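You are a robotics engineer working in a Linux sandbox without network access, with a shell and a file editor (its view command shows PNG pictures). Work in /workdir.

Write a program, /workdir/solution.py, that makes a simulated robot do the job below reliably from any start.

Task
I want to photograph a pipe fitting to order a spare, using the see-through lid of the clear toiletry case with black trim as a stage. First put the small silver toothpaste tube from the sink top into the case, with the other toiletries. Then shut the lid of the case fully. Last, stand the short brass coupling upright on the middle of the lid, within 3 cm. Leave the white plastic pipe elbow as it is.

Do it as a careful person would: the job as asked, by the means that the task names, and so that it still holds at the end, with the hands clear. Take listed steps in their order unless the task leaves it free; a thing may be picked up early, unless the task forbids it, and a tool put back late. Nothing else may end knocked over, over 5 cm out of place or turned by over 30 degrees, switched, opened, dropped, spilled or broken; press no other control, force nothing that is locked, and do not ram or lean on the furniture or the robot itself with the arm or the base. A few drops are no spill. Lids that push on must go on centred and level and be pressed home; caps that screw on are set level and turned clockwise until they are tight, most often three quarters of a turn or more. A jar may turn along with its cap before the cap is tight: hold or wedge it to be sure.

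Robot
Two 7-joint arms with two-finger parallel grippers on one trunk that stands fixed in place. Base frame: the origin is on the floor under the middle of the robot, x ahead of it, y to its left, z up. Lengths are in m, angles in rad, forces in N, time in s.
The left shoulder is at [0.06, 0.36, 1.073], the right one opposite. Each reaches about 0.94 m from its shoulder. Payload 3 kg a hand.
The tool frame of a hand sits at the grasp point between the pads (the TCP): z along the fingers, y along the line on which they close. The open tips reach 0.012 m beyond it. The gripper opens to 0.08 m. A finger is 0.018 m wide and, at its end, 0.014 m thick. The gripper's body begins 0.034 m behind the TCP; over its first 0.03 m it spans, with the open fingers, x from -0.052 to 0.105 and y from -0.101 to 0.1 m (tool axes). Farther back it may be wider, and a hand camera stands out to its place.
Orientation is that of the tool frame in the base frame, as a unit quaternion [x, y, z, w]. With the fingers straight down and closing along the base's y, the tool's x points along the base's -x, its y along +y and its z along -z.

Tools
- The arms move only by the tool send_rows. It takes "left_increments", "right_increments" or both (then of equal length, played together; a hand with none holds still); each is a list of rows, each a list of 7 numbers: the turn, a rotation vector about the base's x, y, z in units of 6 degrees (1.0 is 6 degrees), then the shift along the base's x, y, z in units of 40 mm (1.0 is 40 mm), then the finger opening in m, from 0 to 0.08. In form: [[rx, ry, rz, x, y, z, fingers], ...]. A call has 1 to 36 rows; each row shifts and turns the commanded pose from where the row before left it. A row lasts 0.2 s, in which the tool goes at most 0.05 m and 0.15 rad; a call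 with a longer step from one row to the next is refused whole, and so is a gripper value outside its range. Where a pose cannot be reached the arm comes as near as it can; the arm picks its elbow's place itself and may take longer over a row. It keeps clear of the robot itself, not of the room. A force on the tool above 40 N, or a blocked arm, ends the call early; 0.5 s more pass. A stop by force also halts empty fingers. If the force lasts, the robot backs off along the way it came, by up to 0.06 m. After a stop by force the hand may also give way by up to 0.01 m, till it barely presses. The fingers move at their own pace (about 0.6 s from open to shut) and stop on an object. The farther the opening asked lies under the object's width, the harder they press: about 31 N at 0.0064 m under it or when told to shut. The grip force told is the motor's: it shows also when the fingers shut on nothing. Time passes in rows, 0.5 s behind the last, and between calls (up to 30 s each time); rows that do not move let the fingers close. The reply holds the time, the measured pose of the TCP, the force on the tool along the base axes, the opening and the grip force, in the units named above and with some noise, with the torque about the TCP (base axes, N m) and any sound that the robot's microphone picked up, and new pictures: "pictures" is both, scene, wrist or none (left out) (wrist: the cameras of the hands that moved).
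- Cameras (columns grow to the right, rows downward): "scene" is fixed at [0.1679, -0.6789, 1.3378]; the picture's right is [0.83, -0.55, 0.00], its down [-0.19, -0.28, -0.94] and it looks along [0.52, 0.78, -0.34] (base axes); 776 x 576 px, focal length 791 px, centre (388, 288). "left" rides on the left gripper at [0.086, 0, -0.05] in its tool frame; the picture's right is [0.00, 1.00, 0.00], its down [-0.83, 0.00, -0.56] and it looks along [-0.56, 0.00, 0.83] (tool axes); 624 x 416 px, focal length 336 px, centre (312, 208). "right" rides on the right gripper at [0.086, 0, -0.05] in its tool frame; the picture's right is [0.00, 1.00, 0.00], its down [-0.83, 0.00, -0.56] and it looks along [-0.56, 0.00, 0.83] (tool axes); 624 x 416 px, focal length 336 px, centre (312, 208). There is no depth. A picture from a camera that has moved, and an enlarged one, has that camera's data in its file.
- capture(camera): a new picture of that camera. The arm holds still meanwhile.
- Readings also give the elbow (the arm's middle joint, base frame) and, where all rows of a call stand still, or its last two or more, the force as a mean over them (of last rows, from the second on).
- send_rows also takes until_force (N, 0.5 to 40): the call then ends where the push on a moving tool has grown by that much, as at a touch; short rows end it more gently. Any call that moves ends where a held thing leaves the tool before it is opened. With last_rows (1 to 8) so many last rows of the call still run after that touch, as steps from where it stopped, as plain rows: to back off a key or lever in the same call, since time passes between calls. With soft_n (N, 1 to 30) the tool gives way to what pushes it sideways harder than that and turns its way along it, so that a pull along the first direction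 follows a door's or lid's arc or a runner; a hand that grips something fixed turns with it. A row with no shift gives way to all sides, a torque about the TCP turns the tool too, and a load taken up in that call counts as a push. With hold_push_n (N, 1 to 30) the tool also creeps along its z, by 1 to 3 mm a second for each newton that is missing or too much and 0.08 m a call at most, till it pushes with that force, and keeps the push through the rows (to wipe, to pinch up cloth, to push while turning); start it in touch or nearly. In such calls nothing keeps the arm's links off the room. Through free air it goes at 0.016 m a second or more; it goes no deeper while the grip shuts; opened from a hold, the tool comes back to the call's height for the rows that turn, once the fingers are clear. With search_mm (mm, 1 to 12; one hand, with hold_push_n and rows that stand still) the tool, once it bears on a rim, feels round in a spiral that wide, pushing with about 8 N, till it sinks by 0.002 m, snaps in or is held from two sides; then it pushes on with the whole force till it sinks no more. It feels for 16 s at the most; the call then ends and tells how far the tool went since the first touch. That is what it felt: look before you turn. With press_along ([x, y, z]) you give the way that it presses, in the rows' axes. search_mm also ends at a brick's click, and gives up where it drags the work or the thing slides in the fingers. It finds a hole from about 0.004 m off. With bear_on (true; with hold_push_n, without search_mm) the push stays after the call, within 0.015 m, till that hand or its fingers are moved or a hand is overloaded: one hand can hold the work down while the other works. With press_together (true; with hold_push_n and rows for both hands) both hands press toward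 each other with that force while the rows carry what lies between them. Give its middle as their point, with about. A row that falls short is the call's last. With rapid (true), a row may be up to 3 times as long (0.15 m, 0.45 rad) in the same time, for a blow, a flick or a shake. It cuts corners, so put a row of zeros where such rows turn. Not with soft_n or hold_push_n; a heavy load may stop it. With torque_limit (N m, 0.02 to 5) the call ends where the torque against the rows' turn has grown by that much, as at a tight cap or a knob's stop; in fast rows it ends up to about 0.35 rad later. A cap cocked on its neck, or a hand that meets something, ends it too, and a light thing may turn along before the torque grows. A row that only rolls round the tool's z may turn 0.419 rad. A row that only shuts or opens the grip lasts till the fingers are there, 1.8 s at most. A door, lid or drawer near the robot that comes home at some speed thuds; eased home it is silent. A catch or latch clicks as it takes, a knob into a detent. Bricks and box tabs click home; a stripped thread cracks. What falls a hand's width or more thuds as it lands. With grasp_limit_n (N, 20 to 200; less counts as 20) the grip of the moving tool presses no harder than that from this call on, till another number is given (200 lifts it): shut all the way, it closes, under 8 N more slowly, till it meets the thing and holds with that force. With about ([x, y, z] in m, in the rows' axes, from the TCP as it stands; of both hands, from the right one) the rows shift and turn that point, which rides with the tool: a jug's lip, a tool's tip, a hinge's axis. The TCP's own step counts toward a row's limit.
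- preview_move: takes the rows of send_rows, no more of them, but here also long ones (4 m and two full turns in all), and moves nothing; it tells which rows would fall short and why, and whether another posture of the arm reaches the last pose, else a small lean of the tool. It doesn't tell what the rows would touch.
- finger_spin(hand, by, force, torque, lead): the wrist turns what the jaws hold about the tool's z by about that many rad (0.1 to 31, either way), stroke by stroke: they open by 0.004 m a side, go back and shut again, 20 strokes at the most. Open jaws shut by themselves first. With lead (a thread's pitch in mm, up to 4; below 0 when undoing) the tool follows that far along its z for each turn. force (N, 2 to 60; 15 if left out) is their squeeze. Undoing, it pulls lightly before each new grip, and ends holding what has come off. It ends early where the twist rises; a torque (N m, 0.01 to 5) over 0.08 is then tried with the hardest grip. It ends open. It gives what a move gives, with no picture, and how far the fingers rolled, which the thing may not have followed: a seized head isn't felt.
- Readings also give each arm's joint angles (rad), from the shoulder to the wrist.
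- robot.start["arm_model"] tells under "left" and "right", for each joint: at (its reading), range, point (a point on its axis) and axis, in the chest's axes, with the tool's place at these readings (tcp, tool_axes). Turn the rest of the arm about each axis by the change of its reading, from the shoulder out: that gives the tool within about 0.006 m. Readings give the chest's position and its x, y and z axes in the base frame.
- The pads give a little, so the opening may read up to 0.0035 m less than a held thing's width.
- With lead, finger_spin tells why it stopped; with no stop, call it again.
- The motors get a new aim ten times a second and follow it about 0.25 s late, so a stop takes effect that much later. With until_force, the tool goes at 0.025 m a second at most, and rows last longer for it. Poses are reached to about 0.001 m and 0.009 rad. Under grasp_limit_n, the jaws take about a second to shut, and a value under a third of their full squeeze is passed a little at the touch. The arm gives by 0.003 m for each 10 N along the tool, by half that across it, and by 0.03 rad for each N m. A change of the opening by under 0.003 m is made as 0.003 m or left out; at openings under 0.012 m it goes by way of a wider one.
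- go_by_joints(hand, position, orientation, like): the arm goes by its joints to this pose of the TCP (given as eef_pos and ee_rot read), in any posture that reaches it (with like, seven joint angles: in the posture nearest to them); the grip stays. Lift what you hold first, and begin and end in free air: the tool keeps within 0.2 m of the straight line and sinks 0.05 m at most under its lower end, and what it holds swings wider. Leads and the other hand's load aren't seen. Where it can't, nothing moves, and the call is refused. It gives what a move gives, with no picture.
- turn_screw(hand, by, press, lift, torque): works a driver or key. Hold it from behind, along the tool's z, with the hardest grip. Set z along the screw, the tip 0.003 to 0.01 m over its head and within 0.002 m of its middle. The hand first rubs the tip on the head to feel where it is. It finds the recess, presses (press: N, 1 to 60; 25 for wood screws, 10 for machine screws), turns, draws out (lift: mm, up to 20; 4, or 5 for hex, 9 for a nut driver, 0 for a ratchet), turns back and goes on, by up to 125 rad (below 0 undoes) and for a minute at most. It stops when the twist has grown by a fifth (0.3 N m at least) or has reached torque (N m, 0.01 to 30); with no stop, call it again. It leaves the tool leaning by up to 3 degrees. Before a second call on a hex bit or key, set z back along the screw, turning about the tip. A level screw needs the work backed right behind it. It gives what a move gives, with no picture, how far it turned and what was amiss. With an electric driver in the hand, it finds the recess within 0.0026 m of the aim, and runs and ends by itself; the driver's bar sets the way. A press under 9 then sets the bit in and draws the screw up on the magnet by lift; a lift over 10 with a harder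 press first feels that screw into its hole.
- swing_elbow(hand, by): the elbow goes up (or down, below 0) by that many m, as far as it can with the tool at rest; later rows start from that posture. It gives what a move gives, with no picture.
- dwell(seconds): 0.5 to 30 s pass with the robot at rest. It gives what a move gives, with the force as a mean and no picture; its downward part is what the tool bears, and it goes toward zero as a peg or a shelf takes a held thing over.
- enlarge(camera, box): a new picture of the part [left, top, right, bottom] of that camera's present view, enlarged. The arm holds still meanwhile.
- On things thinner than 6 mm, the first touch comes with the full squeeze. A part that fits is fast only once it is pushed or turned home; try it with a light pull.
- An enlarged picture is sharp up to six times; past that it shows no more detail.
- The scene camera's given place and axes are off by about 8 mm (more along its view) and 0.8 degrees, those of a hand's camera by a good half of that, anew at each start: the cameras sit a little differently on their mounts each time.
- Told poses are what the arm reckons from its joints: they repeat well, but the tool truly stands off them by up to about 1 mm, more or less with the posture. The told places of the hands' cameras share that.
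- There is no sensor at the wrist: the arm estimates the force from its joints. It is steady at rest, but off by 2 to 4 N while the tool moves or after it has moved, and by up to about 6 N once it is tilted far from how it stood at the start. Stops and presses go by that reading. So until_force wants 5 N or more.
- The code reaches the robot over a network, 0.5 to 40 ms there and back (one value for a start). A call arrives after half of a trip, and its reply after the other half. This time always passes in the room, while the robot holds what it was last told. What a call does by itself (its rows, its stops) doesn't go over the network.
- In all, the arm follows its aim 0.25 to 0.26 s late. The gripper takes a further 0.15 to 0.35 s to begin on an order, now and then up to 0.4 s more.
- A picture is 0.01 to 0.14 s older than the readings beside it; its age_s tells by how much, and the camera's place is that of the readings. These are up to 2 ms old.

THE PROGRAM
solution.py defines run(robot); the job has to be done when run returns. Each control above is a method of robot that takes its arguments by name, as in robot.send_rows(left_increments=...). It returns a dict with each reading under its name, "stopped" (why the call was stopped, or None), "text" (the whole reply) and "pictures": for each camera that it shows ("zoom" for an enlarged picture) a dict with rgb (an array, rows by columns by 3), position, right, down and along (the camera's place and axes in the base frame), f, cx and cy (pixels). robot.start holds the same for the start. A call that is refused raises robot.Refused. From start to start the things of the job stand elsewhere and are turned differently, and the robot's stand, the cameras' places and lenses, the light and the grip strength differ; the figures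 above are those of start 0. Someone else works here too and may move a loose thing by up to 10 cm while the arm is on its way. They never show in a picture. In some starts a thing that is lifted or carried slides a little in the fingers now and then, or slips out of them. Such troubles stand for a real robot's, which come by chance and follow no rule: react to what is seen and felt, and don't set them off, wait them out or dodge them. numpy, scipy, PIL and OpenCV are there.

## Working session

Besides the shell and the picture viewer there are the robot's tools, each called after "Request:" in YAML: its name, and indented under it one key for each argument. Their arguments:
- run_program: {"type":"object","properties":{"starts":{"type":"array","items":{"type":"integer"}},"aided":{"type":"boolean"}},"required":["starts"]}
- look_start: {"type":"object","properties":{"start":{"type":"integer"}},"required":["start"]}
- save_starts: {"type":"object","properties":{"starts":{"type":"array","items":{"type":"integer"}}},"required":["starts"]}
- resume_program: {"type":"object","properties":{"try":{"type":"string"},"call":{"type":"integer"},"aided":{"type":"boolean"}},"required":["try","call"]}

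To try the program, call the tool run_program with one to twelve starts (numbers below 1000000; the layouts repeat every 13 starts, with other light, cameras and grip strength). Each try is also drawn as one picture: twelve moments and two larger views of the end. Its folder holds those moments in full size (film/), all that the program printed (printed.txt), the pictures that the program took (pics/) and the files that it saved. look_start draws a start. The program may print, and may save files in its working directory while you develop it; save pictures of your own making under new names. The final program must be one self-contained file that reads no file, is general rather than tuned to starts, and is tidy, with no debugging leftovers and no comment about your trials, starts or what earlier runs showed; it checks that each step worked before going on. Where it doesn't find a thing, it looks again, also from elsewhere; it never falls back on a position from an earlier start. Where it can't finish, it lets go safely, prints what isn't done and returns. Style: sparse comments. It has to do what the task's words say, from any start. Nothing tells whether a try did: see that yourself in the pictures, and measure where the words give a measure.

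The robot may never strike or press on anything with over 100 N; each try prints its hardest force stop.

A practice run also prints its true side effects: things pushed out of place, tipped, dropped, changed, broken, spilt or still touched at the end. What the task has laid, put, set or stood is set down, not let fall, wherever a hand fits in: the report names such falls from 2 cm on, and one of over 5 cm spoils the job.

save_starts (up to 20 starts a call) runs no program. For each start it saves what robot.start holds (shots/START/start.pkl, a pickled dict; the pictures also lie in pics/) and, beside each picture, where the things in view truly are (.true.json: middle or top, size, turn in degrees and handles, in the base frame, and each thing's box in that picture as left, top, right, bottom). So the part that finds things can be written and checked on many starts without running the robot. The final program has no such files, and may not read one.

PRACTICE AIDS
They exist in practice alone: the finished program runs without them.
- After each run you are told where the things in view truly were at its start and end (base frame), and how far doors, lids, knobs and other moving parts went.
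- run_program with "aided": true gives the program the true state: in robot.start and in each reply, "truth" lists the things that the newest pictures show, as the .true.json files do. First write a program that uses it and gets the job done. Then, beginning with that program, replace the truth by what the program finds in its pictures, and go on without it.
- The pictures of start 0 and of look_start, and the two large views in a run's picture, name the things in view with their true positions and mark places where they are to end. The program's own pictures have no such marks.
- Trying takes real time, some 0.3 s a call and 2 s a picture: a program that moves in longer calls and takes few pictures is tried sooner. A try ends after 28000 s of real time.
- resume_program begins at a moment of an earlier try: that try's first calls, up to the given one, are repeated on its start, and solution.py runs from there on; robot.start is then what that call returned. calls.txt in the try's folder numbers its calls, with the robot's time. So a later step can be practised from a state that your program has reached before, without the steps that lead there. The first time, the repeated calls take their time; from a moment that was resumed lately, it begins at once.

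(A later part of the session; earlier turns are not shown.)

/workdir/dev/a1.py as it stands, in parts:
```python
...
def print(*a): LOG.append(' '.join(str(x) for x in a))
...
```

```bash
cd /workdir && sed -n 420,830p solution.py
```

```text
    return middle, place(TRIM[:, :3] + TRIM[:, 3:6]), place(TRIM[:, :3] + TRIM[:, 6:7] * [1, 0, 0]) - middle


def trim_match(case, views, width):
    """Contrast along both edges of the trim, summed for each model point, and how often each was in view."""
    middle, ahead, across = trim_of(case)
    match = seen = 0
    for view in views:
        at, onward, one, other = view.pixels(np.array([middle, ahead, middle + across, middle - across]))
        normal = normalised(onward - at) @ [[0, 1], [-1, 0]]
        rod = TRIM[:, 7] * MM * view.f / np.maximum(view.depth(middle), 0.03)
        half = (abs(((one - other) * normal).sum(1)) / 2 + rod)[:, None]
        at = (one + other) / 2
        edges = np.array([at + normal * half, at - normal * half])
        weight = view.sees(at)
        match = match + view.contrast(dark, edges, np.array([normal, -normal]), width).mean(0) * weight
        seen = seen + weight
    return match, seen


def fit_case(case, views, widths=(5, 2.5, 1.2)):
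    def score(x, width):
        return trim_match(Case(x[:3], x[3], x[4]), views, width)[0].sum()

    x, _ = climb(score, [*case.hinge, case.yaw, case.angle], np.array([MM, MM, MM, 0.012, 0.015]), widths)
    case = Case(x[:3], x[3], x[4])
    match, seen = trim_match(case, views, 1.5)
    case.match = match.sum() / max(seen.sum(), 0.6 * len(TRIM))
    return case


def search_case(views, angle):
    """Slides the trim model through the space in front of the robot and fits the likeliest places."""
    cell, low, size = 0.005, np.array([0.3, -0.4, 0.7]), np.array([140, 170, 90])
    layer = np.moveaxis(np.indices([1, *size[1:]]), 0, -1)[0]
    volume = np.zeros(size, np.float32)
    for view, i in product(views, range(size[0])):
        pixels = view.pixels(low + cell * (layer + [i, 0, 0]))
        volume[i] += sample(view.map(dark_lines, 2.0), pixels) * view.sees(pixels)
    found = []
    for yaw in rad(np.arange(-48, 49, 4)):
        cells = np.round(trim_of(Case(np.zeros(3), yaw, angle))[0][::2] / cell).astype(int)
        first = cells.min(0)
        n = size - (cells.max(0) - first)
        total = sum(volume[i:i + n[0], j:j + n[1], k:k + n[2]] for i, j, k in cells - first)
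        best = np.unravel_index(total.argmax(), total.shape)
        found.append((total[best], Case(low + cell * (best - first), yaw, angle)))
    found.sort(key=lambda f: -f[0])
    return max((fit_case(case, views) for _, case in found[:3]), key=lambda case: case.match)


def log_colour(view):
    rgb = view.rgb.astype(np.float32)
    return np.log(rgb + 0.1 * np.percentile(rgb, 75))


def cool(view):
    return view.map(log_colour) @ np.float32([-1, -3, 4])


def steel(view):
    return view.map(cool) + 0.6 * view.map(dark)


def gloss(view):
    return view.map(cool) - view.map(dark)


def navy(view):
    return 0.5 * view.map(cool) + view.map(dark)


def brass(view):
    r, g, b = np.moveaxis(view.map(log_colour), -1, 0)
    return 2 * (g - b) - 2 * np.maximum(r - 1.6 * g + 0.6 * b, 0)


def blobs(views, kind, points, radius):
    """How much each point stands out as a patch of that kind and size, in the views that show it."""
    total, weakest, count = 0, np.inf, 0
    for view in views:
        size = radius * view.f / np.maximum(view.depth(points), 0.05)
        pixels, response = view.pixels(points), np.zeros(points.shape[:-1], np.float32)
        scale = np.clip(np.round(2 * np.log2(0.45 * size)), 3, 8)
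        for s in np.unique(scale):
            patch = view.map(kind, 2 ** (s / 2)) - view.map(kind, 2 ** (s / 2 + 1.5))
            response = np.where(scale == s, sample(patch, pixels), response)
        seen = view.sees(pixels) > 0.5
        total, count = total + response * seen, count + seen
        weakest = np.minimum(weakest, np.where(seen, response, np.inf))
    enough = count >= min(2, len(views))
    return np.where(enough, (total / np.maximum(count, 1) + np.minimum(weakest, 9)) / 2, -1)


def peaks(views, kind, radius, low, high, allowed, n):
    grid = np.stack(np.meshgrid(*[np.arange(a, b + 1e-6, 0.006) for a, b in zip(low[::-1], high[::-1])],
                                indexing='ij')[::-1], -1)
    response = np.array([np.where(allowed(layer), blobs(views, kind, layer, radius), -1) for layer in grid])
    top = (response == maximum_filter(response, 5)) & (response > 0)
    return grid[top][np.argsort(-response[top])[:n]]


def rounded_box(x0, x1, y, z, r):
    ball = normalised(np.array([c for c in corners(*[(-1, 0, 1)] * 3) if any(c)], float)) * r
    core = np.array(corners((x0 + r, x1 - r), (r - y, y - r), (r - z, z - r)))
    points = (core[:, None] + ball).reshape(-1, 3)
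    return points[ConvexHull(points).vertices] * MM


def circle(x, radius):
    return np.array([(x, radius * np.cos(a), radius * np.sin(a)) for a in np.arange(20) * np.pi / 10]) * MM


STAGE = (-33.5, 0, 39.5)
Grasp = namedtuple('Grasp', 'cost offset R back opening')


class Thing:
    """A loose thing, posed by its middle and the yaw and pitch of its long axis."""
    match = 0.0

    def __init__(self, pose):
        self.pose = np.array(pose, float)
        self.middle, self.yaw, self.pitch = self.pose[:3], self.pose[3], self.pose[4]
        self.axes = turn([self.pitch * np.sin(self.yaw), -self.pitch * np.cos(self.yaw), 0]) @ turn(UP * self.yaw)
        self.axis = self.axes[:, 0]

    def distance(self, other):
        return np.linalg.norm(self.cloud() - other.cloud(), axis=1).max()

    def in_hand(self, p, R):
        """The thing in the frame of the hand that grips it: x away from the camera, y across the fingers."""
        (x, _, z), (along, _, up) = (self.middle - p) @ R @ DOWN, self.axis @ R @ DOWN
        return type(self)([x, 0, z, np.pi * (along < 0), np.arctan2(up, abs(along))])

    def any_grasps(self):
        """Grips anywhere along the thing, also askew, so that it turns as the fingers close."""
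        for yaw, lean, roll in product(range(0, 360, 15), (-36, -26, -15, 0, 12, 24), (0, 8, -8, 16, -16)):
            skew, R = abs((yaw + 90) % 180 - 90), leaning(self.yaw + rad(yaw), rad(lean), rad(roll))
            for along, height in product(self.holds, (0.006, 0.0095) if skew <= self.most_skew else ()):
                yield Grasp(0.05 * skew + 0.1 * abs(roll) + 40 * abs(along) + 400 * height,
                            along * self.axis + UP * height, R, -R[:, 2], self.span(rad(skew)) + 0.013)

    def hull(self, view, shape):
        return cv2.convexHull(view.pixels(self.middle + shape @ self.axes.T).astype(np.float32))[:, 0]

    def edge(self, view, shape, kind, width):
        """Points round the shape's outline, the contrast there for edges of that width in mm, and which are in view."""
        ring = self.hull(view, shape)
        ring = polyline(np.vstack([ring, ring[:1]]), 65)
        points, outward = (ring[1:] + ring[:-1]) / 2, normalised(np.diff(ring, axis=0)) @ [[0, -1], [1, 0]]
        width = view.widths.setdefault(width, np.clip(width * MM * view.f / view.depth(self.middle), 1, 14))
        return points, view.contrast(kind, points, outward, width), view.sees(points)

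    def score(self, views, width):
        return sum(self.weights @ self.contrasts(view, width)[:, 0] for view in views)

    def merit(self, views):
        return self.match + self.score(views, 1.5) / len(views)

    def fitted(self, views, free, widths=(5, 2.5, 1)):
        def posed(x):
            pose = self.pose.copy()
            pose[free] = x
            return type(self)(pose)

        for view in views:
            view.widths.clear()
        steps = np.array([MM, MM, MM, self.turn_step, self.turn_step])[free]
        thing = posed(climb(lambda x, width: posed(x).score(views, width), self.pose[free], steps, widths)[0])
        match, seen = sum(thing.contrasts(view, 1.5) for view in views).T
        thing.match = (self.checks @ (match / np.maximum(seen, 0.6))).min()
        return thing


class Tube(Thing):
    cap, body = rounded_box(47.5, 72, 10.3, 10.3, 4), rounded_box(-72, 46, 12, 11, 6)
    shape = np.vstack([cap, body])
    face = np.array(corners((-67, 41.5), (-8, 8), (10.3,))) * MM
    weights, checks = np.array([0.5, 0.25, 0.25]), np.array([[0.5, 0, 0.5], [0, 0.7, 0]])
    turn_step, sure = 0.02, 0.24
    holds, most_skew = (0, 0.025, -0.025, 0.045, -0.045), 45
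    name = 'toothpaste tube'

    def cloud(self):
        return self.middle + np.array(corners(np.linspace(-72.5, 72.5, 20), (-13, 13), (-11, 11))) * MM @ self.axes.T

    def span(self, skew):
        return 0.026 / np.cos(skew) + 0.018 * np.tan(skew)

    def contrasts(self, view, width):
        _, whole, whole_seen = self.edge(view, self.shape, steel, width)
        _, face, face_seen = self.edge(view, self.face, gloss, width)
        points, cap, cap_seen = self.edge(view, self.cap, navy, width)
        if (view.eye - self.middle) @ self.axis < 0.03:
            body = self.hull(view, self.body)
            cap_seen = cap_seen * [cv2.pointPolygonTest(body, tuple(p), False) < 0 for p in points]
        return np.array([[(c * seen).mean(), seen.mean()]
                         for c, seen in ((whole, whole_seen), (cap, cap_seen), (face, face_seen))])

    @classmethod
    def resting(cls, sink, cap, yaw):
        """The tube with its cap there, flat on the counter or with its tail on the basin's floor."""
        ahead, pitch = level(yaw), 0.0
        if sink.floor(cap - 0.06 * ahead) == sink.counter:
            return cls([*(cap - 0.06 * ahead)[:2], sink.counter + 0.011, yaw, 0])
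        for _ in range(3):
            rise = cap[2] - 0.013 - sink.trough(cap - 0.125 * np.cos(pitch) * ahead)
            pitch = np.arcsin(np.clip(rise / 0.125, -0.7, 0.7))
        return cls([*(cap - 0.06 * (np.cos(pitch) * ahead + np.sin(pitch) * UP)), yaw, pitch])

    @classmethod
    def search(cls, views, low, high, case, sink):
        """Tries a body in every direction from each likely cap, then fits the best few."""
        def allowed(points):
            height = points[..., 2] - sink.floor(points)
            return case.outside(points) & (height > -0.03) & (points[..., 2] < sink.counter + 0.03)

        tubes = set()
        for cap in peaks(views, navy, 0.012, low, high, allowed, 20):
            fan = [cls.resting(sink, cap, yaw) for yaw in rad(np.arange(0, 360, 5))]
            bodies = np.array([t.middle + np.outer(np.linspace(-0.065, 0.035, 6), t.axis) for t in fan])
            for kind in (steel, gloss):
                body = np.clip(blobs(views, kind, bodies, 0.013), -0.2, 0.3).mean(-1) - ~allowed(bodies).all(-1)
                tubes.add(fan[body.argmax()])
        tubes = sorted(tubes, key=lambda t: -t.score(views, 5))[:4]
        tubes = [t.fitted(views, [0, 1, 2, 3] if t.pitch else [0, 1, 3]) for t in tubes]
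        return max(tubes, key=lambda t: t.merit(views), default=None)

    def grasps(self, case):
        """Grips on either end, with the rest of the tube pointing away from the hand's camera."""
        options = []
        for far, reach in ((1, 0.055), (-1, 0.06)):
            for lean in (15, 8, 0, 24):
                for roll in (0, 7, -7, 14, -14):
                    R = leaning(heading(far * self.axis), rad(lean) + far * self.pitch, rad(roll))
                    offset = -far * reach * self.axis + self.axes[:, 2] * (5.5 + 0.62 * abs(roll)) * MM
                    cost = 0.1 * abs(lean - 15) + 0.3 * abs(roll) + (far < 0) + 0.5 * abs(split(R)[1] - 1.3)
                    options.append(Grasp(cost, offset, R, UP, OPEN))
        return options

    def pressed(self, side, lean):
        """The hand's pose with both open fingertips on the tube's top."""
        R = leaning(self.yaw + side * np.pi / 2, lean)
        return self.middle - 0.012 * self.axis + UP * 0.011 - R @ [0.009 * np.sign(lean), 0, 0.012], R

    def placing(self, case):
        """For the tube in the hand's frame: poses in front of, over and in the case, slanted to clear lid and rim."""
        on_cap = self.axis[0] < 0
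        middle, angles = ((-32, 2, 0), (88, 20, -42)) if on_cap else ((-31, 4, 2), (88, 24, -46))
        slant = case.axes @ Rot.from_euler('ZYX', angles, degrees=True).as_matrix()
        R = slant @ leaning(0, self.pitch if on_cap else -self.pitch)
        p = case.at(*middle) - R @ DOWN @ self.middle
        return [(p + case.axes @ shift * MM, R) for shift in ((-70, 0, 60), (-30, 0, 60), (0, 0, 0))]

    def held_as(self, view):
        """The held tube shows too little of itself to be measured."""
        return self


class Coupling(Thing):
    shape = np.vstack([circle(-17, 11), circle(17, 11)])
    bore = circle(17, 7.8)
    weights, checks = np.array([0.6, 0.4]), np.array([[1, 0]])
    turn_step, sure = 0.06, 0.4
    holds, most_skew = (0, 0.009, -0.009), 90
    name = 'brass coupling'

    def cloud(self):
        return self.middle + np.vstack([circle(x, 11.5) for x in (-17, 0, 17)]) @ self.axes.T

    def span(self, skew):
        return 0.023 * np.cos(skew) + 0.034 * np.sin(skew)

    def standing(self):
        return abs(self.axis[2]) > 0.9

    def contrasts(self, view, width):
        facing = unit(view.eye - self.middle) @ self.axis
        _, whole, whole_seen = self.edge(view, self.shape, brass, width)
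        _, bore, bore_seen = self.edge(view, self.bore * np.sign(facing), dark, min(width, 1.5))
        bore_seen = bore_seen * np.clip(3 * abs(facing) - 0.5, 0, 1)
        return np.array([[(c * seen).mean(), seen.mean()] for c, seen in ((whole, whole_seen), (bore, bore_seen))])

    @classmethod
    def search(cls, views, low, high, case, sink):
        """Fits the likeliest brass patches, both standing and lying."""
        spots = [cls([*spot, 0, np.pi / 2]) for spot in peaks(views, brass, 0.013, low, high, case.outside, 12)]
        found = []
        for spot in sorted(spots, key=lambda c: -c.score(views, 5))[:3]:
            lying = max((cls([*spot.middle, yaw, 0]) for yaw in rad(np.arange(0, 180, 15))),
                        key=lambda c: c.score(views, 2.5))
            for coupling, height, free in ((spot, 0.017, [0, 1]), (lying, 0.011, [0, 1, 3])):
                coupling = coupling.fitted(views, free + [2])
                if abs(sink.counter + height - coupling.middle[2]) < 0.006:
                    coupling = cls([*coupling.middle[:2], sink.counter + height, *coupling.pose[3:]])
                    coupling = coupling.fitted(views, free, (1.5, 1))
                found.append(coupling)
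        return max(found, key=lambda c: c.merit(views), default=None)

    def grasps(self, case):
        """Leaning grips, so that the hand can lean toward the robot when the coupling is upright."""
        if self.standing():
            yaws, leans = case.yaw + rad(np.arange(-180, 180, 15)), (20, 30, -20, -30, -45, -55)
        else:
            yaws, leans = (self.yaw, self.yaw + np.pi), (-38, -46, -30, 28, -22, 20, -14, 14)
        options = []
        for yaw in yaws:
            for rank, lean in enumerate(leans):
                R = leaning(yaw, rad(lean))
                away = unit(R[:, 2] * [1, 1, 0]) @ case.axes[:, 0]
                height = 0.0045 if self.standing() else 0.0065
                options.append(Grasp(2 * (1 - away) + 0.6 * rank, UP * height, R, -R[:, 2], OPEN))
        return options

    def placing(self, case):
        """For the coupling in the hand's frame: poses in front of, over and on the middle of the lid."""
        lean = np.arctan(self.axis[0] / self.axis[2])
        R = leaning(case.yaw + np.pi * (lean < 0), lean)
        p = case.at(*STAGE) - R @ DOWN @ self.middle
        return [(p + case.axes @ shift * MM, R) for shift in ((-85, 0, 15), (0, 0, 10), (0, 0, 0))]

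    def held_as(self, view):
        """For the coupling in the hand's frame: where it shows between the fingers."""
        def slid(shift):
            return Coupling(self.pose + [shift[0], 0, shift[1], 0, 0])

        def match(shift, width):
            contrast, seen = slid(shift).contrasts(view, width)[0]
            return contrast / max(seen, 0.3) - 4 * np.linalg.norm(shift)

        shifts = np.array(list(product(range(-18, 19, 3), range(-24, 7, 2)))) * MM
        shift, best = climb(match, max(shifts, key=lambda shift: match(shift, 1.5)), MM, (1.5, 0.8))
        return slid(shift) if best > self.sure else self


class Stuck(Exception):
    """The job can't be finished."""


class Lost(Exception):
    """The thing is no longer in the hand, and not in its place."""


class Job:
    def __init__(self, robot):
        self.robot, self.arm = robot, Arm(robot, 'right')
        self.mount = np.zeros(6)
        self.case = self.sink = self.empty_case = None
        self.things, self.sightings = {}, {}
        self.held, self.origin, self.trail = None, None, []

    # Moving

    def hand(self, opening):
        return Solid(opening, [self.held.cloud() @ DOWN] if self.held else [])

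    def obstacles(self, but=None):
        loose = [thing.cloud() for kind, thing in self.things.items() if kind is not but]
        return np.vstack([self.case.cloud(), self.sink.cloud, *loose])

    def gap(self, solid, poses, cloud):
        least = 0.05
        for p, R in poses:
            points = solid.placed(p, R)
            near = cloud[((cloud > points.min(0) - least) & (cloud < points.max(0) + least)).all(1)]
            least = min(least, solid.gaps(p, R, near).min(initial=least), self.sink.gap(points))
        return least

    def clear_ways(self, p, R, grip):
        """The straight way to the pose, then higher and nearer ones, as far as they keep off the room."""
        arm = self.arm
        here, ways = (arm.p, arm.R), [[(p, R)]]
        solid, cloud = self.hand(max(arm.opening, grip)), self.obstacles()
        enough = min(0.02, self.gap(solid, [here, (p, R)], cloud) - MM)
        for rise, back in product((0, 0.04, 0.08, 0.14, 0.2), (0, 0.08)):
            top = max(arm.p[2], p[2]) + rise
            ways.append([(np.r_[q[0] - back, q[1], top], Q) for q, Q in (here, (p, R))] + [(p, R)])
        for way in ways:
            if way is ways[-1] or self.gap(solid, steps_along([here, *way], 0.02, 0.15), cloud) > enough:
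                yield way

    def travel(self, p, R, grip):
        way = [(p, R)]
        if self.case:
            in_reach = filter(self.arm.reaches, self.clear_ways(p, R, grip))
            way = next(in_reach, None) or next(self.clear_ways(p, R, grip))
        return self.arm.follow(way, grip=grip)

    # Looking

    def look(self):
        return View(self.robot.capture(camera='right')['pictures']['right'], self.mount, self.arm.opening)

    def look_at(self, target, offset, yaw):
        """A picture of the target with the camera at that offset from it, or drawn back if it's tight there."""
        for back in np.arange(0, 0.21, 0.025):
            pose = looking(target + offset + [-back, 0, 0.6 * back], target, yaw)
            if not self.case or self.gap(empty_hand(0.08), [pose], self.obstacles()) > 0.02:
                break
        self.travel(*pose, 0.08)
        return self.look()

    def look_from(self, target, shots):
        shots = sorted(shots, key=lambda shot: abs(shot[1] - split(self.arm.R)[1]))
        return [self.look_at(target, np.array(offset), yaw) for offset, yaw in shots]

    def look_over(self, target, height):
        return self.look_from(target, [([-0.25 * height, 0, height], 0.0), ([0, -0.4 * height, 0.9 * height], 1.25)])

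    def case_views(self):
```

```bash
cd /workdir && sed -n 830,1240p solution.py
```

```text
    def case_views(self):
        case = self.case
        return self.look_from(case.at(-30, 0, 0), [(case.axes @ [-0.16, 0, 0.21], case.yaw),
                                                   (case.axes @ [-0.09, -0.14, 0.2], case.yaw + 1)])

    def search_for_case(self):
        self.case, start = None, self.robot.start
        shots = [([-0.11, 0, 0.44], 0.0), ([-0.22, -0.12, 0.36], 0.5), ([0, -0.18, 0.4], 1.25)]
        for middle in ((0.58, 0.0), (0.58, 0.15), (0.58, -0.15)):
            views = self.look_from(np.r_[middle, 0.86], shots)
            self.mount = calibrate(views + [View(start['pictures']['right'], self.mount, start['right_opening'])])
            for angle in (92, 0, 45):
                case = search_case(views, rad(angle))
                if case.match > case.sure:
                    self.case, self.sink = case, self.sink or Sink(case)
                    return
        raise Stuck('the case was not found')

    def find_case(self):
        """Measures the case's pose and lid angle from close by, searching anew if it isn't where it was."""
        for attempt in range(3):
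            if attempt or not self.case:
                self.search_for_case()
            views, old = self.case_views(), self.case
            guess = max((Case(old.hinge, old.yaw, angle) for angle in [old.angle, *rad(np.arange(0, 96, 4))]),
                        key=lambda c: trim_match(c, views, 6)[0].sum())
            self.case = fit_case(guess, views, (8, 4, 2, 1.2))
            if self.case.match > self.case.sure:
                return views
        raise Stuck('the case could not be made out')

    def case_unmoved(self, view):
        match, seen = trim_match(self.case, [view], 5)
        return match.sum() > 0.1 * seen.sum()

    def spot(self, kind, views, low, high):
        views = [view.past(self.case) for view in views]
        thing = kind.search(views, low, high, self.case, self.sink)
        return thing if thing and thing.match > 0.75 * kind.sure else None

    def find(self, kind, near=None, views=None):
        """Looks over the sink top from one place after another, and checks each find from close by."""
        case = self.case
        self.things.pop(kind, None)
        front = case.at(-200, 0, -100)
        places = front + [[0, 0, 0], [0, 0.2, -0.04], [-0.13, 0, 0], [0.06, 0.08, 0], [-0.08, 0.35, 0]]
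        for place in [None] * bool(views) + [near] * (near is not None) + list(places):
            if place is not None:
                views = self.look_over(np.r_[place[:2], min(place[2], front[2])], 0.36)
            thing = self.spot(kind, views, case.hinge + [-0.5, -0.25, -0.25], case.hinge + [-0.02, 0.45, -0.04])
            if thing:
                views, room = self.look_over(thing.middle, 0.23), np.ptp(thing.shape[:, 0]) * 0.6
                thing = self.spot(kind, views, thing.middle - room, thing.middle + room)
            if thing and thing.match > kind.sure:
                self.things[kind], self.sightings[kind] = thing, [view.past(case) for view in views]
                return True
        return False

    def need(self, kind, near=None, views=None):
        if not self.find(kind, near, views):
            raise Stuck(f'the {kind.name} was not found')

    def still_there(self, kind):
        """Checks in a new picture that the thing hasn't moved, and sharpens its pose."""
        thing, view = self.things[kind], self.look()
        if self.case.local(thing.middle)[2] < 0:
            view = view.past(self.case)
        free = [0, 1] if thing.pitch == np.pi / 2 else [0, 1, 3]
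        seen = thing.fitted([view], free, (2.5, 1))
        if seen.match < kind.sure or seen.distance(thing) > 0.007:
            return False
        self.sightings[kind] = self.sightings[kind][-2:] + [view]
        self.things[kind] = thing.fitted(self.sightings[kind], free, (2, 1))
        return True

    def caps_in_case(self, views):
        """How much each point inside the case looks like the tube's dark cap."""
        grid = np.meshgrid(np.arange(-58, -7, 4), np.arange(-84, 85, 4), np.arange(-84, -15, 6), indexing='ij')
        return blobs(views, navy, self.case.at(*grid), 0.012)

    def tube_is_in(self, views, expected):
        return (self.caps_in_case(views) - maximum_filter(self.empty_case, 3)).max() > (0.12 if expected else 0.25)

    def coupling_on_lid(self, views):
        case, reach = self.case, np.array([0.06, 0.1, 0.012])
        middle = case.at(*STAGE)
        coupling = Coupling.search(views, middle - reach, middle + reach, case, self.sink)
        if coupling and coupling.match > Coupling.sure and coupling.middle[2] > case.hinge[2] + 0.01:
            self.things[Coupling], self.sightings[Coupling] = coupling, views
            return coupling

    def survey(self):
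        Arm(self.robot, 'left').move(np.array([0.4, 0.38, 1.32]))
        self.empty_case = self.caps_in_case(self.find_case())
        self.sink = Sink(self.case)
        views = self.look_over(self.case.at(-230, 0, -100), 0.36)
        self.need(Coupling, views=views)
        self.need(Tube, views=views)

    # Picking up and carrying

    def clear_grasps(self, thing, grasps, room):
        """The grasps that leave the hand that much room on its way in, the tight ones at a higher cost."""
        cloud = self.obstacles(type(thing))
        for grasp in grasps:
            solid, p = empty_hand(round(grasp.opening, 3)), thing.middle + grasp.offset
            if self.sink.gap(solid.placed(p, grasp.R)) > room and suits_wrist(grasp.R):
                gap = self.gap(solid, [(p + grasp.back * h, grasp.R) for h in (0, 0.02, 0.04, 0.07, 0.1)], cloud)
                if gap > room:
                    yield grasp._replace(cost=grasp.cost + max(0.011 - gap, 0) / MM)

    def best_grasp(self, thing, grasps, failed):
        def cost(grasp):
            return grasp.cost + sum(5 for other in failed if np.trace(other.R.T @ grasp.R) > 2.9)

        for grasp in sorted(self.clear_grasps(thing, grasps, 0.003), key=cost)[:20]:
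            if self.arm.reaches([(thing.middle + grasp.offset + grasp.back * h, grasp.R) for h in (0.1, 0)]):
                return grasp

    def close_on(self, kind, grasp, trusted):
        """Comes in along the grasp's way, watching the thing, and grips it; says how that went."""
        arm = self.arm

        def over(height):
            return self.things[kind].middle + grasp.offset + grasp.back * height, grasp.R

        if not self.travel(*over(0.1), grasp.opening):
            return 'missed'
        outcome = 'missed'
        for height in (0.04, 0.0):
            if not self.still_there(kind) and not trusted:
                outcome = 'moved'
                break
            if not arm.move(*over(height), step=0.005, until_force=8):
                break
        else:
            if 0.018 < arm.fingers(0, grasp_limit_n=200) < grasp.opening - 0.006:
                self.held, self.origin = self.things.pop(kind).in_hand(arm.p, arm.R), (arm.p, arm.R)
                self.trail = []
                return 'held'
            arm.fingers(grasp.opening)
        arm.move(*over(0.1), step=0.02)
        return outcome

    def pick(self, kind):
        """Grips the thing so that it can be placed, first shifting it if need be; gives the way back out."""
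        failed, trusted = [], False
        for _ in range(7):
            thing = self.things[kind]
            near, grasp = thing.middle, self.best_grasp(thing, thing.grasps(self.case), failed)
            shifting = not grasp and (kind is Coupling or near[2] < self.sink.counter)
            if shifting:
                grasp = self.best_grasp(thing, thing.any_grasps(), failed)
            outcome = self.close_on(kind, grasp, trusted) if grasp else self.make_room(thing)
            if outcome == 'missed':
                failed.append(grasp)
            elif outcome == 'held':
                if not shifting:
                    return grasp.back
                near = self.lay_out(grasp.back)
            if near[2] < self.case.hinge[2] or not self.coupling_on_lid(self.find_case()):
                self.need(kind, near)
            trusted = self.things[kind].distance(thing) < 0.004
        raise Stuck(f'the {kind.name} could not be picked up')

    def lay_out(self, back):
        """Lays the held thing on a free part of the counter."""
        arm, R = self.arm, self.arm.R
        solid, cloud, load = self.hand(0.055), self.obstacles(), self.held.cloud() @ DOWN @ R.T
        spots = [self.sink.corner + [x, y, -load[:, 2].min()] - load.mean(0) * [1, 1, 0]
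                 for x in (-0.23, -0.26, -0.2, -0.29, -0.17) for y in (-0.04, -0.02, -0.06)]
        p = max(spots, key=lambda p: min(self.gap(solid, [(p + UP * 0.006, R)], cloud), 0.015))
        top = max(p[2], arm.p[2]) + 0.045
        lifted = arm.p + back / back[2] * (top - arm.p[2])
        self.carry([(lifted, R), (np.r_[p[0], lifted[1], top], R), (np.r_[p[:2], top], R)], step=0.015)
        self.lower(p, R)
        self.let_go(0.055, -0.07 * R[:, 2])
        return p

    def way_to_room(self, tube):
        """Poses in which the fingertips, on top of the tube, draw it along the counter to where it can be gripped."""
        solid, cloud = empty_hand(OPEN), self.obstacles(Tube)
        moves = product(np.arange(-0.15, 0.1, 0.03), rad(np.arange(-75, 76, 25)))
        for shift, spin in sorted(moves, key=lambda move: np.hypot(move[0], 0.1 * move[1])):
            tubes = [Tube(tube.pose + [share * shift, 0, 0, share * spin, 0]) for share in np.linspace(0, 1, 7)]
            last, gaps = tubes[-1], [cdist(t.cloud(), cloud).min() for t in tubes]
            supported = self.sink.corner[0] - last.middle[0] < 0.33 or shift >= 0
            free = min(gaps) > min(gaps[0] - MM, 0.008)
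            if supported and free and any(self.clear_grasps(last, last.grasps(self.case), 0.008)):
                for lean, side in product(rad([15, 0, 30]), (1, -1)):
                    way = [t.pressed(side, lean) for t in tubes]
                    way.insert(0, (way[0][0] + UP * 0.07, way[0][1]))
                    if all(suits_wrist(R) for _, R in way) and self.gap(solid, way, cloud) > 0.004:
                        return way

    def make_room(self, thing):
        arm, way = self.arm, isinstance(thing, Tube) and not thing.pitch and self.way_to_room(thing)
        if not way:
            raise Stuck(f'there is no room to grip the {thing.name}')
        if self.travel(*way[0], OPEN) and self.still_there(Tube):
            arm.move(*way[1], step=0.005, until_force=8)
            if np.linalg.norm(arm.p - way[1][0]) < 0.006:
                arm.follow(way[1:2] * 3 + way[2:], step=0.005, swing=0.05, hold_push_n=8, press_along=[0, 0, -1])
            arm.move(arm.p + UP * 0.07, step=0.02)

    def carry(self, way, **options):
        arm = self.arm
        arrived = arm.follow(way, **options)
        if arm.opening < 0.012 or 'left the tool' in arm.text:
            self.held = None
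            arm.move(arm.p + UP * 0.05)
            raise Lost
        return arrived

    def way_up(self, back, front):
        """A way for the held thing that stays low over the counter and rises in front of the case."""
        arm, case = self.arm, self.case
        solid, cloud, R = self.hand(arm.opening), self.obstacles(), arm.R
        load = self.held.cloud() @ DOWN @ R.T
        depth = max(self.sink.counter - arm.p[2] - load[:, 2].min(), 0)
        points = solid.placed(np.zeros(3), R)
        ahead = (points[points[:, 2] < 0.2] @ case.axes[:, 0]).max()
        ways = []
        for lift in np.array([0.01, 0.045, 0.1]) + depth + 0.03 * (depth > 0.01):
            for extra in (0.0, 0.03, 0.07):
                foot = case.at(-105 - (ahead + extra) / MM, -load.mean(0) @ case.axes[:, 1] / MM, 0)
                for out in (UP, back / back[2]):
                    way = [(arm.p + out * lift, R), (np.r_[foot[:2], arm.p[2] + lift], R),
                           (np.r_[foot[:2], front[0][2] - 0.02], R)]
                    gap = self.gap(solid, steps_along([*way, front], 0.015, 0.1), cloud)
                    if gap > 0.008:
                        return way
                    ways.append((gap, way))
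        return max(ways, key=lambda way: way[0])[1]

    def has_slid(self, view, width):
        seen = self.held.held_as(view.from_hand())
        if seen.distance(self.held) < 0.007:
            return abs(self.arm.opening - width) > 0.0007
        self.held = seen
        return True

    def lower(self, p, R):
        """Lowers the held thing toward the pose and a little beyond; true if it came to rest on something."""
        for _ in range(3):
            self.carry([(p - UP * 0.01, R)], step=0.003, until_force=5)
            if self.arm.p[2] < p[2] + 0.003:
                break
        return bool(self.arm.reply['stopped'])

    def let_go(self, opening, away):
        self.arm.fingers(opening)
        self.held = None
        self.arm.move(self.arm.p + away, step=0.015)

    def set_down(self):
        """Sets the held thing on the counter, or else back where it was taken."""
        arm, (origin, R) = self.arm, self.origin
        if self.trail:
            self.carry(self.trail[::-1], step=0.02)
        bottom = (self.held.cloud() @ DOWN @ R.T)[:, 2].min()
        if not self.lower(np.r_[arm.p[:2], self.sink.counter - bottom], R):
            top = max(arm.p[2], origin[2]) + 0.02
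            self.carry([(np.r_[arm.p[:2], top], R), (np.r_[origin[:2], top], R)], step=0.015)
            self.lower(origin, R)
        self.let_go(OPEN, -0.07 * R[:, 2])

    def bring(self, kind, fussy):
        """Picks the thing up and holds it over its place; gives the pose in which to let it go."""
        arm = self.arm
        back = self.pick(kind)
        width = arm.opening
        lifted, foot, raised = self.way_up(back, self.held.placing(self.case)[0])
        fine = self.carry([lifted, foot], step=0.01) and not (self.has_slid(self.look(), width) and fussy)
        if fine:
            self.trail = [raised]
            fine = self.carry([raised, self.held.placing(self.case)[0]], step=0.025)
        if fine:
            view = self.look()
            self.has_slid(view, width)
            front, over, goal = self.held.placing(self.case)
            if self.case_unmoved(view):
                self.trail += [front, over]
                if self.carry([front, over], step=0.015):
                    return goal
        self.set_down()
        raise Lost

    # The three steps

    def pack_tube(self):
        arm = self.arm
        for attempt in range(6):
            try:
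                p, R = self.bring(Tube, fussy=attempt < 2)
                self.carry([(p, R)], step=0.005, until_force=8)
                packed = np.linalg.norm(arm.p - p) < 0.012
                if packed:
                    self.let_go(arm.opening + 0.007, self.case.axes @ [-0.035, 0, 0.045])
                else:
                    self.set_down()
            except Lost:
                packed = False
            near = arm.p
            if self.tube_is_in(self.find_case(), packed):
                return
            if not self.find(Tube, near):
                if packed:
                    return
                raise Stuck('the tube was lost')
        raise Stuck('the tube could not be brought into the case')

    def swing_lid(self):
        """Pinches the handle and leads it round the hinge, so that the case isn't tipped; true if it came along."""
        arm, case, end = self.arm, self.case, rad(38)

        def hand(angle, out):
            share = (rad(92) - angle) / (rad(92) - end)
            R = join(-case.axes[:, 1] * rad(22 + 26 * share), case.yaw + np.pi / 2)
            return case.on_lid(out, -5, 2 * share - 10, angle), R

        p, R = hand(case.angle, 88)
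        if not (self.travel(p + case.on_lid(52, 0, -10) - case.hinge, R, 0.035) and self.case_unmoved(self.look())):
            return False
        swung = arm.move(p, R, step=0.005, until_force=8) and arm.fingers(0, grasp_limit_n=20) > 0.008
        if swung:
            # A slight pull away from the hinge is harmless; a push would shoot the case backward.
            arc = [hand(a, 88 + 2 * (np.cos(a) - np.cos(case.angle))) for a in np.linspace(case.angle, end, 9)[1:]]
            swung = arm.follow(arc, step=0.005, swing=0.04)
        arm.fingers(0.03, grasp_limit_n=200)
        out = (arm.p - case.hinge) - case.axes[:, 1] * ((arm.p - case.hinge) @ case.axes[:, 1])
        arm.move(arm.p + unit(out) * 0.028, step=0.01)
        if swung:
            self.case = Case(case.hinge, case.yaw, end)
        return swung

    def press_lid(self):
        """Pushes the handle down with the shut fingertips till the catch clicks; true if it did."""
        arm, case = self.arm, self.case
        R = join(-case.axes[:, 1] * rad(20), case.yaw + np.pi / 2)
        behind = np.cross(case.axes[:, 1], -R[:, 2])

        def tips(angle, above=0.0):
            return case.on_lid(82, -5, -8, angle) - R[:, 2] * (0.02 + above) - behind * 0.004

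        if not (self.travel(tips(case.angle, 0.015), R, 0.0) and self.case_unmoved(self.look())):
            return False
        arm.follow([(tips(a), R) for a in np.linspace(max(case.angle, rad(4)), rad(4), 6)], step=0.005, until_force=20)
        for depth in np.arange(0, 0.0151, 0.0015):
            if 'click' in arm.text or np.linalg.norm(arm.force) > 30:
                break
            arm.move(tips(rad(2), -depth), R, step=0.002)
        heard = arm.text
        arm.move(arm.p - R[:, 2] * 0.045, R, step=0.015)
        self.case = Case(case.hinge, case.yaw, 0.0)
        return 'click' in heard + arm.text

    def shut_lid(self):
        for _ in range(5):
            clicked = (self.case.angle < rad(48) or self.swing_lid()) and self.press_lid()
            self.find_case()
            if self.case.angle < rad(2 if clicked else 1):
                return
        raise Stuck('the catch did not take')

    def stand_coupling(self):
        arm = self.arm
        for attempt in range(6):
            try:
                p, R = self.bring(Coupling, fussy=attempt < 2)
                self.lower(p, R)
                self.let_go(OPEN, -0.07 * R[:, 2])
            except Lost:
                pass
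            near = arm.p
            coupling = self.coupling_on_lid(self.find_case())
            if not coupling:
                self.need(Coupling, near)
            elif coupling.standing() and np.linalg.norm((coupling.middle - self.case.at(*STAGE))[:2]) < 0.022:
                return
        raise Stuck('the coupling would not stand on the lid')

    def stand_clear(self):
        try:
            if self.held:
                self.set_down()
        except Lost:
            pass
        self.arm.move(self.arm.p + [-0.05, 0, 0.08])


def run(robot):
    job = Job(robot)
    steps = [('put the tube into the case', job.pack_tube), ('shut the lid', job.shut_lid),
             ('stand the coupling on the lid', job.stand_coupling)]
    try:
        job.survey()
        while steps:
            steps[0][1]()
            steps.pop(0)
    except (Stuck, robot.Refused) as why:
        print(f"Not done: {', '.join(name for name, _ in steps)} ({why}).")
    job.stand_clear()
```

```bash
cd /workdir && for s in 78 79 80 81 82 83 84 85 86 87 88 89; do echo "== $s: $(wc -c < runs/026_start$s/printed.txt) bytes printed; $(cat runs/026_start$s/printed.txt | head -3)"; done; ls runs/026_start86; head -5 runs/026_start86/calls.txt; python3 - <<'E'
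import numpy as np
d={78:((.763,-.024),(.765,-.027)),79:((.713,.025),(.715,.025)),80:((.661,.024),(.664,.021)),81:((.713,.024),(.716,.023)),82:((.713,.023),(.717,.021)),83:((.762,.024),(.765,.022)),84:((.713,.025),(.716,.022)),85:((.662,.025),(.665,.025)),86:((.762,.076),(.765,.073)),87:((.662,.026),(.665,.023)),88:((.761,-.025),(.763,-.027)),89:((.713,.024),(.715,.021))}
print({k:round(1000*np.linalg.norm(np.subtract(*v)),1) for k,v in d.items()})
E
```

```text
== 78: 0 bytes printed; 
== 79: 0 bytes printed; 
== 80: 0 bytes printed; 
== 81: 0 bytes printed; 
== 82: 0 bytes printed; 
== 83: 0 bytes printed; 
== 84: 0 bytes printed; 
== 85: 0 bytes printed; 
== 86: 0 bytes printed; 
== 87: 0 bytes printed; 
== 88: 0 bytes printed; 
== 89: 0 bytes printed; 
calls.txt
film
film.png
pics
printed.txt
solution.py
1 1.4 s send_rows
2 3.0 s send_rows
3 3.0 s capture
4 4.8 s send_rows
5 4.8 s capture
{78: np.float64(3.6), 79: np.float64(2.0), 80: np.float64(4.2), 81: np.float64(3.2), 82: np.float64(4.5), 83: np.float64(3.6), 84: np.float64(4.2), 85: np.float64(3.0), 86: np.float64(4.2), 87: np.float64(4.2), 88: np.float64(2.8), 89: np.float64(3.6)}
```

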